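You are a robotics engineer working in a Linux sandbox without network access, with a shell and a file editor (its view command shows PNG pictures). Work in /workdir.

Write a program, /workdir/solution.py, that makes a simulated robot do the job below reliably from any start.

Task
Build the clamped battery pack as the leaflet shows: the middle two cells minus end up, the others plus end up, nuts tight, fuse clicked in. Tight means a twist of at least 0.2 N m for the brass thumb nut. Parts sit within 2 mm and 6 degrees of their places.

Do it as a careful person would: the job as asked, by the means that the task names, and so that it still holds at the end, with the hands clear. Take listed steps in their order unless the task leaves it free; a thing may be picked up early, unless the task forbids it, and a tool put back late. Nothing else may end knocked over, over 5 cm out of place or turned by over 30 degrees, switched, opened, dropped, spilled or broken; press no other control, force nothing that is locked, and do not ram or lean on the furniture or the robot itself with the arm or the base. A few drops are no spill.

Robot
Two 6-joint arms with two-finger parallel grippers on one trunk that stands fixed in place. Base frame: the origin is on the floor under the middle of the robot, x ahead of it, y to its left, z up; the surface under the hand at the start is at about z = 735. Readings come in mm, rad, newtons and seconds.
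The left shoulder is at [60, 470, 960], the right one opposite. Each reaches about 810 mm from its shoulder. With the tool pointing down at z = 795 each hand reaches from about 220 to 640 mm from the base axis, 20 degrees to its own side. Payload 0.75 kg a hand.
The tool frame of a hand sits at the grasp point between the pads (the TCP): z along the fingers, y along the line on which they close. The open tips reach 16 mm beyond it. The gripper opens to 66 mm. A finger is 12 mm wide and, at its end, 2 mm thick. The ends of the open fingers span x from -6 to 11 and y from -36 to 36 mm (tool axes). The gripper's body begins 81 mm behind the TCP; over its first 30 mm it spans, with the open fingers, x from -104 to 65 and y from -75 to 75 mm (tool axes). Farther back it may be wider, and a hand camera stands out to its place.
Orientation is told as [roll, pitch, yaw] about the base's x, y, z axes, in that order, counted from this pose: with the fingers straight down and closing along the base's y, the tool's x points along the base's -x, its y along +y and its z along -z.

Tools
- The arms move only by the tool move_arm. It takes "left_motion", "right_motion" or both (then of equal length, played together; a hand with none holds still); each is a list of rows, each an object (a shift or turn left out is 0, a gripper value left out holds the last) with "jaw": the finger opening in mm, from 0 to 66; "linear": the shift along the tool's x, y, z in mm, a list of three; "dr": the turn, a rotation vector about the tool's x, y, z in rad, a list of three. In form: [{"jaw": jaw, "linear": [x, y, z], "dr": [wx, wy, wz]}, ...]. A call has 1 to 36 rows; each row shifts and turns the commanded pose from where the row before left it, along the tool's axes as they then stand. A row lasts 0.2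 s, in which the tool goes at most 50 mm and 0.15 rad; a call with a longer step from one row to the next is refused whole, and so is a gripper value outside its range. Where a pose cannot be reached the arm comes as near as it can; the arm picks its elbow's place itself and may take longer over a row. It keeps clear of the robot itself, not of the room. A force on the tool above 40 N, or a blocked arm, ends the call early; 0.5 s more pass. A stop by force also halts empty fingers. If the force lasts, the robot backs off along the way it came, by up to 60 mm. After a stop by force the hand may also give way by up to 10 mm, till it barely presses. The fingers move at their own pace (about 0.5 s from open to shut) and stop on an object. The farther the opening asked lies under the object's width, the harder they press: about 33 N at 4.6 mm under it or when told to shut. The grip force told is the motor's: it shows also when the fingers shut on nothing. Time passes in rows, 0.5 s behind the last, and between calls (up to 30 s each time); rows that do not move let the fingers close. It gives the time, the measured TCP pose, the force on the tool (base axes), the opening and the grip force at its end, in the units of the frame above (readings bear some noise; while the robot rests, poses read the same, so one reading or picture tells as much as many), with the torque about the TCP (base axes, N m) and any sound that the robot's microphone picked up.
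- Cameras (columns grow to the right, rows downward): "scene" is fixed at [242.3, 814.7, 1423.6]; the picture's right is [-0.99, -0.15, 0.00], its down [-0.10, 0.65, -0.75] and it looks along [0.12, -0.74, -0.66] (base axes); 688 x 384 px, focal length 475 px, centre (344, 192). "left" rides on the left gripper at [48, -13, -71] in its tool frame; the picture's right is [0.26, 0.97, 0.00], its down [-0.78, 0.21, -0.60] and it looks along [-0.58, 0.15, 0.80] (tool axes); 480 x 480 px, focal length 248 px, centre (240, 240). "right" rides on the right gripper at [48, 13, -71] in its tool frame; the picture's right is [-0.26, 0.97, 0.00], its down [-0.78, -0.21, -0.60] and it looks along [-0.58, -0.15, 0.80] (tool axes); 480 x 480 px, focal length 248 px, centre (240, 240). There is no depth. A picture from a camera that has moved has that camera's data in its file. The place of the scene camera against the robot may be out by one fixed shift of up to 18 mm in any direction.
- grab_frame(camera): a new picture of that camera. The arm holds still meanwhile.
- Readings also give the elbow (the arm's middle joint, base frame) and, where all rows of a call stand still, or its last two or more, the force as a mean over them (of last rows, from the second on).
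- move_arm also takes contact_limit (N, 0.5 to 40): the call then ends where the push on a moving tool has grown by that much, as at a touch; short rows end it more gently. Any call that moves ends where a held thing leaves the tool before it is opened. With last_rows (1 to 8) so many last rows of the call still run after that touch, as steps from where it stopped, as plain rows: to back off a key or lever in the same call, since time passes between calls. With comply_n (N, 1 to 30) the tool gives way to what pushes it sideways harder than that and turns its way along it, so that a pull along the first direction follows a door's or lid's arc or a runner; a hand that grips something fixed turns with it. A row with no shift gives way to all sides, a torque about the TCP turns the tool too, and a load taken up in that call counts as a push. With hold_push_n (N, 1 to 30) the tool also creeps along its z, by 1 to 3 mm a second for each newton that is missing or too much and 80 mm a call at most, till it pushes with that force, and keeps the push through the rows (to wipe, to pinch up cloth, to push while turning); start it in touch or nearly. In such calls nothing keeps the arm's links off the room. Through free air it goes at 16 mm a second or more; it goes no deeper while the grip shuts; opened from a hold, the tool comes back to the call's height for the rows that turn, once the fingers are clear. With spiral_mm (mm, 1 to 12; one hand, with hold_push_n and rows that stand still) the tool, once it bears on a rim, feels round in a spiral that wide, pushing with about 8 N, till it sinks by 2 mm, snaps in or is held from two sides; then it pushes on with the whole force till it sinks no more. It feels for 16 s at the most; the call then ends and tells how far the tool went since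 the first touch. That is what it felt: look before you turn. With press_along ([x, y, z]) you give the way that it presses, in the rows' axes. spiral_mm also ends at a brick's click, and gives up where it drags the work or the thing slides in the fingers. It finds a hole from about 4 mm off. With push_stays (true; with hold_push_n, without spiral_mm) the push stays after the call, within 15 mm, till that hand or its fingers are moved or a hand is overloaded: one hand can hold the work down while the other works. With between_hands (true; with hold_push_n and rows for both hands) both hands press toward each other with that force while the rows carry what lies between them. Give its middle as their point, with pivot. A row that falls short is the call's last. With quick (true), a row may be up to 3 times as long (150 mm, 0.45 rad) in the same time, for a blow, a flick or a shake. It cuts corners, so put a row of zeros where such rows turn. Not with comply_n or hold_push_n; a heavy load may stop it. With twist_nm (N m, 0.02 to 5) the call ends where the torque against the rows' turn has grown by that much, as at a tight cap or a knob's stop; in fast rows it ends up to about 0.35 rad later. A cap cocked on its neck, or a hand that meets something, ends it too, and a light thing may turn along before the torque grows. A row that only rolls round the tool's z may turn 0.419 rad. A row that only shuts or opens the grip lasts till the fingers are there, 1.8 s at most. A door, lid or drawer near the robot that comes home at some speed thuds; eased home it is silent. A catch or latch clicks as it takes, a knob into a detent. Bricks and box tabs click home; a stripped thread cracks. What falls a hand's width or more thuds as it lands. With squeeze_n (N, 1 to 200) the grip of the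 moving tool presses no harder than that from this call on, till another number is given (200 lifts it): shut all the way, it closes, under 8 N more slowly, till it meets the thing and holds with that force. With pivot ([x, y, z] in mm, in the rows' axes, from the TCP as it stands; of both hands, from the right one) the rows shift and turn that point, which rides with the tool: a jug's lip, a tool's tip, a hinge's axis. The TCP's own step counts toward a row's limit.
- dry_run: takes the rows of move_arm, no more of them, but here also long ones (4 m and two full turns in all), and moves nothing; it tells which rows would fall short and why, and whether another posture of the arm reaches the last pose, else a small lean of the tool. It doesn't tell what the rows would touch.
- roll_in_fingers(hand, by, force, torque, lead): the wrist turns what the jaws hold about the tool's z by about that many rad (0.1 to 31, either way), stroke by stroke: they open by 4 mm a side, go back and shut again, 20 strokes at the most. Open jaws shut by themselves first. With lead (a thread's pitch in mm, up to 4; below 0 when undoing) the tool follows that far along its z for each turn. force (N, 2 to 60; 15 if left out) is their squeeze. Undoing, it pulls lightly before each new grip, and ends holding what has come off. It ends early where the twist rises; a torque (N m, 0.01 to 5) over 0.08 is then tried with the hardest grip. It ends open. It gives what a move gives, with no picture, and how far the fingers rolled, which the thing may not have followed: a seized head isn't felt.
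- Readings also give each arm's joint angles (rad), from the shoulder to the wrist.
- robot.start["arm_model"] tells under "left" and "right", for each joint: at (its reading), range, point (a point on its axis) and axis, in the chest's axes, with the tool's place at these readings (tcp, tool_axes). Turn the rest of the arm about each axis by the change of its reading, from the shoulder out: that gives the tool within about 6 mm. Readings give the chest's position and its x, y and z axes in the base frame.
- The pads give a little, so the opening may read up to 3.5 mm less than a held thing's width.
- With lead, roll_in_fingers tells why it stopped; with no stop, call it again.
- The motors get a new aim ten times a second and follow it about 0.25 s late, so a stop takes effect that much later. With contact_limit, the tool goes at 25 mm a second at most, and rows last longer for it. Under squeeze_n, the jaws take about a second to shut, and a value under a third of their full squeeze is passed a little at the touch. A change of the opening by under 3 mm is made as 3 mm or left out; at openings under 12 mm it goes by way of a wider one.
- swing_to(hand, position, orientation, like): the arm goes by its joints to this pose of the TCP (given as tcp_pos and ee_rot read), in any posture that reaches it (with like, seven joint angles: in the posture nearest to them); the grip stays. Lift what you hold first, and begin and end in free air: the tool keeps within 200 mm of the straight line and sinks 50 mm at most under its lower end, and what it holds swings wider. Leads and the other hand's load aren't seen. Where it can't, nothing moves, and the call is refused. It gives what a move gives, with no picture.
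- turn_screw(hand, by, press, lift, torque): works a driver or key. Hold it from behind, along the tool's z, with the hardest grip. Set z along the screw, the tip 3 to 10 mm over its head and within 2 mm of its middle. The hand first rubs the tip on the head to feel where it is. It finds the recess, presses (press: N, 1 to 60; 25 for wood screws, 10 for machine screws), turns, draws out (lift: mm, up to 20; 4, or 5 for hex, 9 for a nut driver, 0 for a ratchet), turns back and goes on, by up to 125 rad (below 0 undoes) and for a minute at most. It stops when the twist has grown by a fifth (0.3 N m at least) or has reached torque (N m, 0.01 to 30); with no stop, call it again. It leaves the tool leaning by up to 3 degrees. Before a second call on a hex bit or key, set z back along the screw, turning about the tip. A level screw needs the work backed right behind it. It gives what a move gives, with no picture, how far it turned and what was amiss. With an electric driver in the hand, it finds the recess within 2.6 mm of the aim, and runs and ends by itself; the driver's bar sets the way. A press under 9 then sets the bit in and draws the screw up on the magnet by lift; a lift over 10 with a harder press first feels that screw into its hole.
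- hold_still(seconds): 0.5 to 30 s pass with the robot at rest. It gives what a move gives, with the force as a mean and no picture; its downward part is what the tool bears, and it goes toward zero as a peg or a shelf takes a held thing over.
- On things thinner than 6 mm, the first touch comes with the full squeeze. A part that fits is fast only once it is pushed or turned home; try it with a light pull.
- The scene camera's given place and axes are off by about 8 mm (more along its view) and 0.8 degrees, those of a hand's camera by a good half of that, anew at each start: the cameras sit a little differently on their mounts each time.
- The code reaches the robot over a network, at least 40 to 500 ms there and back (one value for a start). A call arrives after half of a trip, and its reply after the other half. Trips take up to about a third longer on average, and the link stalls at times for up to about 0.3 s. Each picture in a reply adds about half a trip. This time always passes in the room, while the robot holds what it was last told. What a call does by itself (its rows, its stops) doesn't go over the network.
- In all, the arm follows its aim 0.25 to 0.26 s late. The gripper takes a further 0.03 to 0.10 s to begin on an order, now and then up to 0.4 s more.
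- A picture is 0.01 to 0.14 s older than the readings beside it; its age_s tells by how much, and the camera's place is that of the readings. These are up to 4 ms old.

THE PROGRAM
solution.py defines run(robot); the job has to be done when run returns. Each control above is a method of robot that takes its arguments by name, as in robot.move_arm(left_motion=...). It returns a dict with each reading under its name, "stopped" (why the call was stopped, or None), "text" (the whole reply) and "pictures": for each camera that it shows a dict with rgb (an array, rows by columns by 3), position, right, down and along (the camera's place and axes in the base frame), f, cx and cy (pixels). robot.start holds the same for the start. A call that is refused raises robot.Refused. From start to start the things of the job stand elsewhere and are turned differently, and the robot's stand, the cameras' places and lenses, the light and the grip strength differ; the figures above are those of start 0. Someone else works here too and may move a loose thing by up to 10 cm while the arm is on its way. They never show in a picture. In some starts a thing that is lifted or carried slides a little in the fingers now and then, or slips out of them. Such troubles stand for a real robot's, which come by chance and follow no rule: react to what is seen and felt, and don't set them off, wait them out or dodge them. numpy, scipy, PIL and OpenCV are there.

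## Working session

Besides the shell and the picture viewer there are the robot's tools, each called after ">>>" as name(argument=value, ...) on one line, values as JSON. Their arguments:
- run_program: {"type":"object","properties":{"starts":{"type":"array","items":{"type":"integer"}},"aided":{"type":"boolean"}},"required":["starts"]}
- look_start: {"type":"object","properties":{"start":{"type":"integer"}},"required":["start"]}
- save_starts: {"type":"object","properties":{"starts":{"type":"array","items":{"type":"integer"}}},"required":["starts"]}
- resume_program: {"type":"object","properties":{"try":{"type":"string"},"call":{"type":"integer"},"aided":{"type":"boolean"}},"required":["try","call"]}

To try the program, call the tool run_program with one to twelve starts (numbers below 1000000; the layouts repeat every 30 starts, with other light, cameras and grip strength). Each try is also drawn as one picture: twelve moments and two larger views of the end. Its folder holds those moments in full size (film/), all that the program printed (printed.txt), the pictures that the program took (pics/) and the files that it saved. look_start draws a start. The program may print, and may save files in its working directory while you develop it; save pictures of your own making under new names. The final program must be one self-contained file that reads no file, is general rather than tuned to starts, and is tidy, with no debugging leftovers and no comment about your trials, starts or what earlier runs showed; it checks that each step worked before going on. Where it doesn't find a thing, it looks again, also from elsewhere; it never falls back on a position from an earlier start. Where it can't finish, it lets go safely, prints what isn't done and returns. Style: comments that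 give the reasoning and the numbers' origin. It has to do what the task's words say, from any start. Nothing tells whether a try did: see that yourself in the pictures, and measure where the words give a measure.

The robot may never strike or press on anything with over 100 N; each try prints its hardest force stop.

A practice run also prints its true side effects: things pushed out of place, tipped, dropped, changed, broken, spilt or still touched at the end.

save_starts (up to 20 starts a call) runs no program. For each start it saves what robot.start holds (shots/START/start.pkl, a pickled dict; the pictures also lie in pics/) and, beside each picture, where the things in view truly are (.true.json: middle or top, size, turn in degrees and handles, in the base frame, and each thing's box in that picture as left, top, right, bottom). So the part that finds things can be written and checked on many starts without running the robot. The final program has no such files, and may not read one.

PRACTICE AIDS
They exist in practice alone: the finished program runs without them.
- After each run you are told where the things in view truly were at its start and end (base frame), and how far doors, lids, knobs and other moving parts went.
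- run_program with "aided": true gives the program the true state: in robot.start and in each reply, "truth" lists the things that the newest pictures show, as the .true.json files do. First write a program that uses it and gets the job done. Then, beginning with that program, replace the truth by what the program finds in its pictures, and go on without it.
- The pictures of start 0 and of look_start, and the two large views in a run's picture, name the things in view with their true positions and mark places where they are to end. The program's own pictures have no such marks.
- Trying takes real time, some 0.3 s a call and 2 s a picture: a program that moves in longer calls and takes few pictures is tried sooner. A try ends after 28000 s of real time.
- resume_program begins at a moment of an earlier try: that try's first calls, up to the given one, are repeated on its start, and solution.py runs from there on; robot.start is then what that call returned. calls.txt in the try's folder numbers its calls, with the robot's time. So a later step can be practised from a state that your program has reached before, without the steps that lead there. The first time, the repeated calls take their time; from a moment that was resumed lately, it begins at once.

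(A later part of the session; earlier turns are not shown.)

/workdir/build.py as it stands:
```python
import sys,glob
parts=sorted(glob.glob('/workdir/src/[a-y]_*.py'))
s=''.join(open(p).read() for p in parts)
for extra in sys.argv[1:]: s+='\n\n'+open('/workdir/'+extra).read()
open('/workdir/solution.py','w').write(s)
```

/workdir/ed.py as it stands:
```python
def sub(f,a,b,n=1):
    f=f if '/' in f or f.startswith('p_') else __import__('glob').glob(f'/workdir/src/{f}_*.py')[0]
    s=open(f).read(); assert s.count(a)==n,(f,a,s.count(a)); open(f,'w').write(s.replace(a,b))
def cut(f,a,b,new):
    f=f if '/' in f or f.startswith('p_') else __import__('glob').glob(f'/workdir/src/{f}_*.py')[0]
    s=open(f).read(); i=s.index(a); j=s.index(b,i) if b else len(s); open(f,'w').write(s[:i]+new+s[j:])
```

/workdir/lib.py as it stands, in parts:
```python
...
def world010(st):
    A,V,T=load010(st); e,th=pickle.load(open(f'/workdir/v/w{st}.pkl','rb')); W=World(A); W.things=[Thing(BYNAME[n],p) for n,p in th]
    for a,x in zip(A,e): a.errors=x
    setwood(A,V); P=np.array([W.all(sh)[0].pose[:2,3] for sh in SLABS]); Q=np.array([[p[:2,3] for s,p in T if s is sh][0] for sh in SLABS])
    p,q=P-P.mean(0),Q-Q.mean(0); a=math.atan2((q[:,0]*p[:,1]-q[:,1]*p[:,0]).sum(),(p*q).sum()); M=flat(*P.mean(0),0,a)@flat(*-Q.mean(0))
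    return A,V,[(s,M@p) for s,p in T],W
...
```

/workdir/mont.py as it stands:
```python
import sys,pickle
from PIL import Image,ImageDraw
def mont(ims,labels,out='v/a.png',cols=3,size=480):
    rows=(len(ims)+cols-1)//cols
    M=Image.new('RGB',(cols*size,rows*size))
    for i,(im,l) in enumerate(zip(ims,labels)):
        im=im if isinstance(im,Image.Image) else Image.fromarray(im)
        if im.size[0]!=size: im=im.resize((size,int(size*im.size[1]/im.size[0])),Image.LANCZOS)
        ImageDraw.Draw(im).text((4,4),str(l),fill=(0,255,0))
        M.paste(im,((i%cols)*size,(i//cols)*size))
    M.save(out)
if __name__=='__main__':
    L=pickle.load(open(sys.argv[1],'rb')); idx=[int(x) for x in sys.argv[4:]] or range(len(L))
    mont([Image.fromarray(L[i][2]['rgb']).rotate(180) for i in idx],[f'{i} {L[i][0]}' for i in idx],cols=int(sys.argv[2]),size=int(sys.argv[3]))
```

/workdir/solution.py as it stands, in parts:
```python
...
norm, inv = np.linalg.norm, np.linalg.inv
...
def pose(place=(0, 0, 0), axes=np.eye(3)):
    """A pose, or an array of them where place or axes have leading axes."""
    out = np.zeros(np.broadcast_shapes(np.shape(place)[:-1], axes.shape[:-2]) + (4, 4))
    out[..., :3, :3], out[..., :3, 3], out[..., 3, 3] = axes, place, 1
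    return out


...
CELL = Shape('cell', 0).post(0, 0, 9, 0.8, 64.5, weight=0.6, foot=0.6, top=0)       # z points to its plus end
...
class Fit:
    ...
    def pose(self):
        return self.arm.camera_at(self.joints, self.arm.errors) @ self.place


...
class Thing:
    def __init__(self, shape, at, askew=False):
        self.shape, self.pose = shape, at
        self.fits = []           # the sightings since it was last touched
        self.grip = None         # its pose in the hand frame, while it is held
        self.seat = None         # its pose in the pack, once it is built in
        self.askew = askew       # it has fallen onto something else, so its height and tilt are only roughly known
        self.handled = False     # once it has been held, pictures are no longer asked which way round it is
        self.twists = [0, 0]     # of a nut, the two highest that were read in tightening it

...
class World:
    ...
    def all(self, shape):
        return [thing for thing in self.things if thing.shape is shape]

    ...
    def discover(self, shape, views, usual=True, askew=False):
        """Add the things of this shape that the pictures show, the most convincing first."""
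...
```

```bash
cd /workdir; export OMP_NUM_THREADS=1 OPENBLAS_NUM_THREADS=1; python3 - <<'E'
from ed import *
sub('e',"""        self.handled = False     # once""","""        self.votes = 0           # how clearly the pictures have spoken for its way round
        self.handled = False     # once""")
E
python3 build.py; diff solution_048.py solution.py; awk 'length>120' solution.py | wc -l; cat > m95.py <<'E'
from lib import *
import sys
st=int(sys.argv[1]); A,V,T,W=world010(st); old=[t.pose for t in W.all(CELL)]; W.things=[t for t in W.things if t.shape is not CELL]
W.discover(CELL,V)
for t in W.all(CELL):
    o=min(old,key=lambda p:norm((p-t.pose)[:2,3])); print(st,round(o[2,2]),round(t.pose[2,2]),round(float(t.votes),1))
E
s=$(ls v | grep -o '^w[0-9]*' | tr -d w | head -2); for k in $s; do timeout 45 python3 m95.py $k & done; wait
```

```text
1105a1106
>         self.votes = 0           # how clearly the pictures have spoken for its way round
1308c1309,1310
<         turned, votes = thing.pose @ LOOKALIKE[thing.shape], 0
---
>         # A cell's band is narrow and one picture may mislead, so the earlier ones keep their say.
>         turned, votes = thing.pose @ LOOKALIKE[thing.shape], thing.votes if thing.shape is CELL else 0
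1317a1320
>         thing.votes = abs(votes)
2332,2333c2335,2336
<         for thing in filter(task.takes, world.things):
<             if self.twist >= TIGHT and self.shift_pack(task_costs(world, thing, task)):
---
>         for thing in [thing for thing in world.all(task.shape) if thing.seat is None]:
>             if self.twist >= TIGHT and task.takes(thing) and self.shift_pack(task_costs(world, thing, task)):
2335c2338
<             world.forget(thing)       # it may have been mistaken, so it is looked for anew
---
>             world.forget(thing)       # it or its way up may have been mistaken, so it is looked for anew
0
1 1 1 8.2
1 -1 -1 2.9
1 1 1 5.3
1 1 1 7.1
1 1 1 2.4
0 -1 -1 8.4
0 1 1 8.7
0 1 1 15.1
0 -1 -1 7.2
0 1 1 6.4
0 1 1 5.8
```

>>> run_program(starts=[205,206])

```text
start 205: the program ran to its end; ended at 2864 s after 989 calls; force stops 0; side effects: none; picture: runs/049_start205/film.png
truly, at the start (base frame, mm): pack base middle [396.0, 45.0, 786.0], turned 179.0 degrees; narrow copper plate middle [325.0, 327.0, 749.0], turned -100.0 degrees; wide copper plate middle [316.0, 277.0, 749.0], turned -100.0 degrees; wide copper plate middle [304.0, 210.0, 749.0], turned -100.0 degrees; narrow copper plate middle [294.0, 157.0, 749.0], turned -100.0 degrees; lower cell frame middle [411.0, 322.0, 741.0], turned -98.0 degrees; pack cell middle [377.0, -53.0, 771.0], turned -99.0 degrees; pack cell middle [411.0, -101.0, 771.0], turned -99.0 degrees; pack cell middle [363.0, -136.0, 771.0], turned -99.0 degrees; pack cell middle [418.0, -60.0, 771.0], turned -99.0 degrees; pack cell middle [370.0, -94.0, 771.0], turned -99.0 degrees; pack cell middle [405.0, -143.0, 771.0], turned -99.0 degrees; spacer sleeve middle [498.0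, -165.0, 758.0], turned 145.0 degrees; spacer sleeve middle [309.0, -53.0, 758.0], turned 128.0 degrees; upper cell frame middle [604.0, 235.0, 740.0], turned -91.0 degrees; terminal plate middle [515.0, 127.0, 744.0], turned 89.0 degrees
truly, at the end (base frame, mm): pack base middle [325.0, 47.0, 786.0], turned -112.0 degrees; narrow copper plate middle [325.0, 326.0, 749.0], turned -100.0 degrees; wide copper plate middle [316.0, 277.0, 749.0], turned -100.0 degrees; wide copper plate middle [321.0, 35.0, 747.0], turned 69.0 degrees; lower cell frame middle [325.0, 46.0, 755.0], turned -111.0 degrees; pack cell middle [321.0, 72.0, 782.0], turned -101.0 degrees; pack cell middle [305.0, 29.0, 781.0], turned -123.0 degrees; pack cell middle [336.0, 42.0, 781.0], turned 125.0 degrees; pack cell middle [314.0, 51.0, 781.0], turned -122.0 degrees; pack cell middle [345.0, 64.0, 781.0], turned -75.0 degrees; pack cell middle [324.0, 100.0, 770.0], turned 37.0 degrees; spacer sleeve middle [498.0, -165.0, 758.0], turned 145.0 degrees; spacer sleeve middle [309.0, -53.0, 758.0], turned 128.0 degrees; upper cell frame middle [604.0, 235.0, 740.0], turned -91.0 degrees; terminal plate middle [515.0, 127.0, 744.0], turned 89.0 degrees; brass thumb nut middle [549.0, 0.0, 742.0], turned -96.0 degrees
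Trouble: the right arm stopped in row 5 (right hand): the held thing left the tool; the commanded pose is now the measured one.
Trouble: the cell is nowhere to be seen.
Trouble: no hand can take the cell.
Trouble: the cell is nowhere to be seen.
Trouble: the cell is nowhere to be seen.
Trouble: the cell is nowhere to be seen.
Trouble: the cell is nowhere to be seen.
Stopped: the cell could not be built in.
Not done: cell, plus end up; sleeve; sleeve; upper frame; wide plate into the upper frame; narrow plate into the upper frame; terminal plate; nut; nut; fuse; making sure of tight nuts

start 206: the program ran to its end; ended at 1527 s after 579 calls; force stops 0; side effects: none; picture: runs/049_start206/film.png
truly, at the start (base frame, mm): pack base middle [372.0, 0.0, 786.0], turned 142.0 degrees; narrow copper plate middle [372.0, 300.0, 749.0], turned -98.0 degrees; wide copper plate middle [365.0, 251.0, 749.0], turned -98.0 degrees; wide copper plate middle [355.0, 184.0, 749.0], turned -98.0 degrees; narrow copper plate middle [347.0, 130.0, 749.0], turned -98.0 degrees; lower cell frame middle [615.0, 175.0, 741.0], turned -72.0 degrees; pack cell middle [322.0, -100.0, 771.0], turned -91.0 degrees; pack cell middle [363.0, -143.0, 771.0], turned -91.0 degrees; pack cell middle [321.0, -184.0, 771.0], turned -91.0 degrees; pack cell middle [364.0, -101.0, 771.0], turned -91.0 degrees; pack cell middle [321.0, -142.0, 771.0], turned -91.0 degrees; pack cell middle [363.0, -185.0, 771.0], turned -91.0 degrees; spacer sleeve middle [599.0, -97.0, 758.0], turned -2.0 degrees; spacer sleeve middle [263.0, -22.0, 758.0], turned 170.0 degrees; upper cell frame middle [516.0, 193.0, 740.0], turned -80.0 degrees; terminal plate middle [587.0, 21.0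, 744.0], turned -85.0 degrees
truly, at the end (base frame, mm): pack base middle [312.0, 2.0, 786.0], turned -90.0 degrees; wide copper plate middle [312.0, -10.0, 747.0], turned 89.0 degrees; wide copper plate middle [355.0, 184.0, 749.0], turned -98.0 degrees; narrow copper plate middle [347.0, 130.0, 749.0], turned -98.0 degrees; lower cell frame middle [313.0, 2.0, 755.0], turned -90.0 degrees; pack cell middle [372.0, 28.0, 744.0], turned 40.0 degrees; pack cell middle [302.0, -22.0, 781.0], turned 55.0 degrees; pack cell middle [325.0, 2.0, 781.0], turned -92.0 degrees; pack cell middle [301.0, 2.0, 781.0], turned -68.0 degrees; pack cell middle [326.0, 26.0, 781.0], turned -46.0 degrees; pack cell middle [302.0, 27.0, 781.0], turned 6.0 degrees; spacer sleeve middle [599.0, -97.0, 758.0], turned -2.0 degrees; spacer sleeve middle [263.0, -22.0, 758.0], turned 170.0 degrees; upper cell frame middle [516.0, 193.0, 740.0], turned -80.0 degrees; terminal plate middle [587.0, 21.0, 744.0], turned -85.0 degrees; brass thumb nut middle [422.0, -151.0, 742.0], turned -106.0 degrees
Trouble: the right arm stopped in row 25 (right hand): the held thing left the tool; the commanded pose is now the measured one.
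Trouble: no hand can take the cell.
Trouble: no hand can take the cell.
Trouble: no hand can take the cell.
Trouble: no hand can take the cell.
Trouble: no hand can take the cell.
Trouble: no hand can take the cell.
Trouble: no hand can take the cell.
Trouble: no hand can take the cell.
Trouble: no hand can take the cell.
Trouble: no hand can take the cell.
Stopped: the cell could not be built in.
Not done: cell, plus end up; sleeve; sleeve; upper frame; wide plate into the upper frame; narrow plate into the upper frame; terminal plate; nut; nut; fuse; making sure of tight nuts
```

View /workdir/runs/049_start205/film.png

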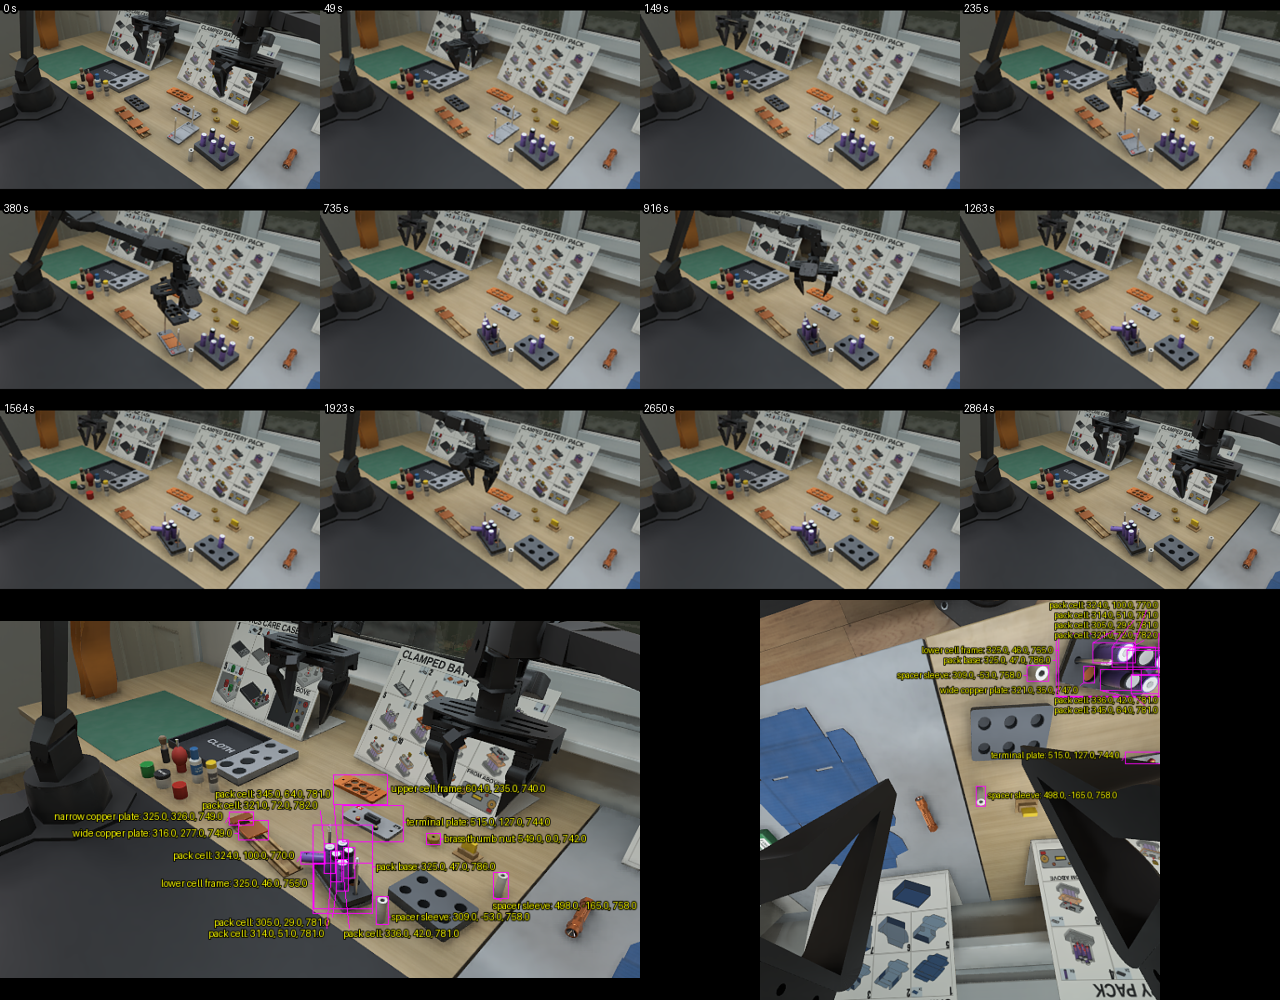

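View /workdir/runs/049_start206/film.png

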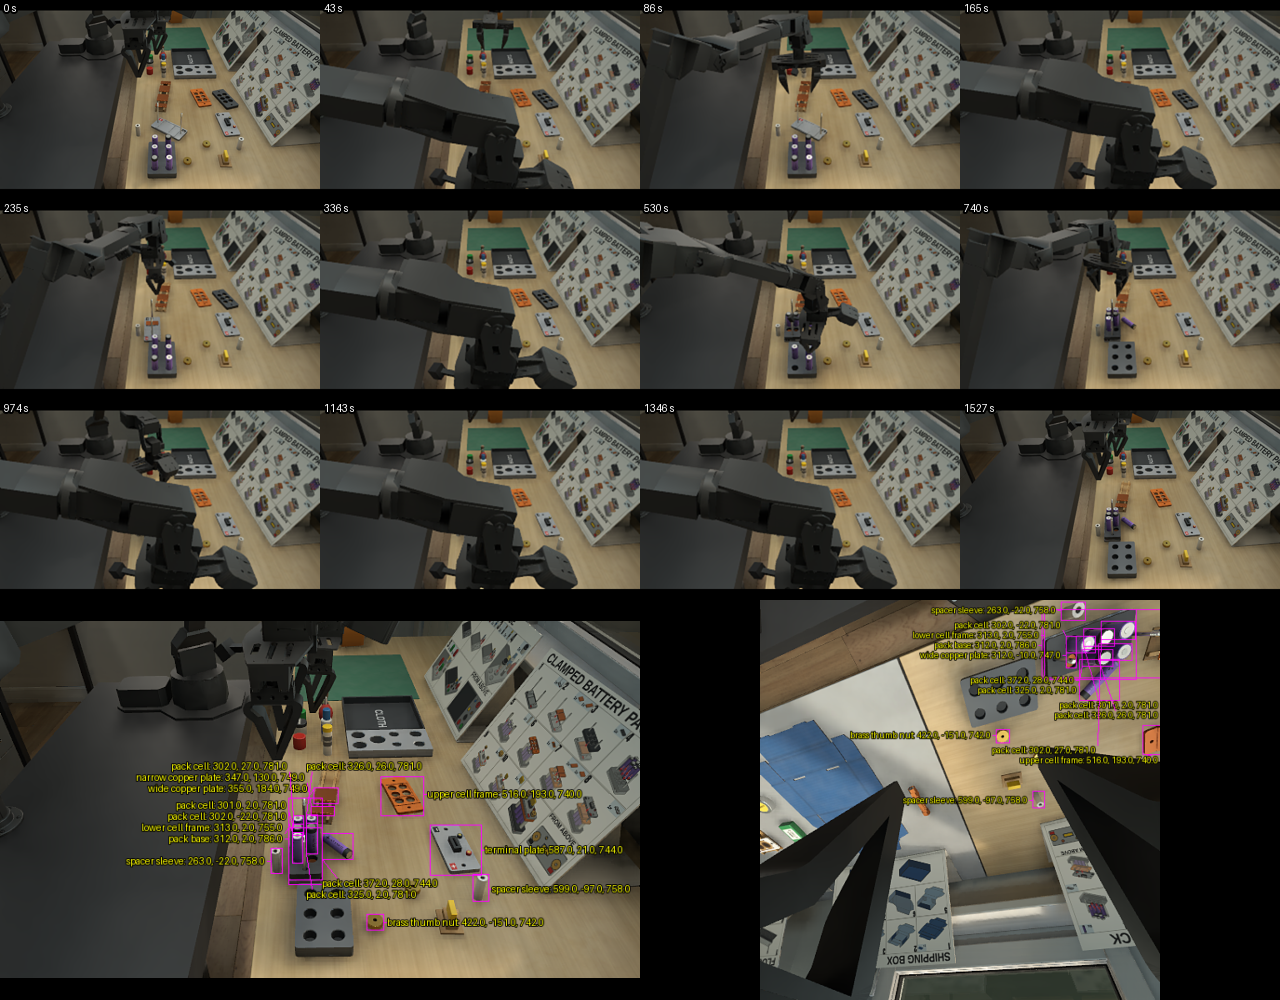

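```bash
cd /workdir; cmp solution.py runs/049_start205/solution.py && echo same; grep -nE "open\(|truth|pickle" solution.py | head
```

```text
same
```

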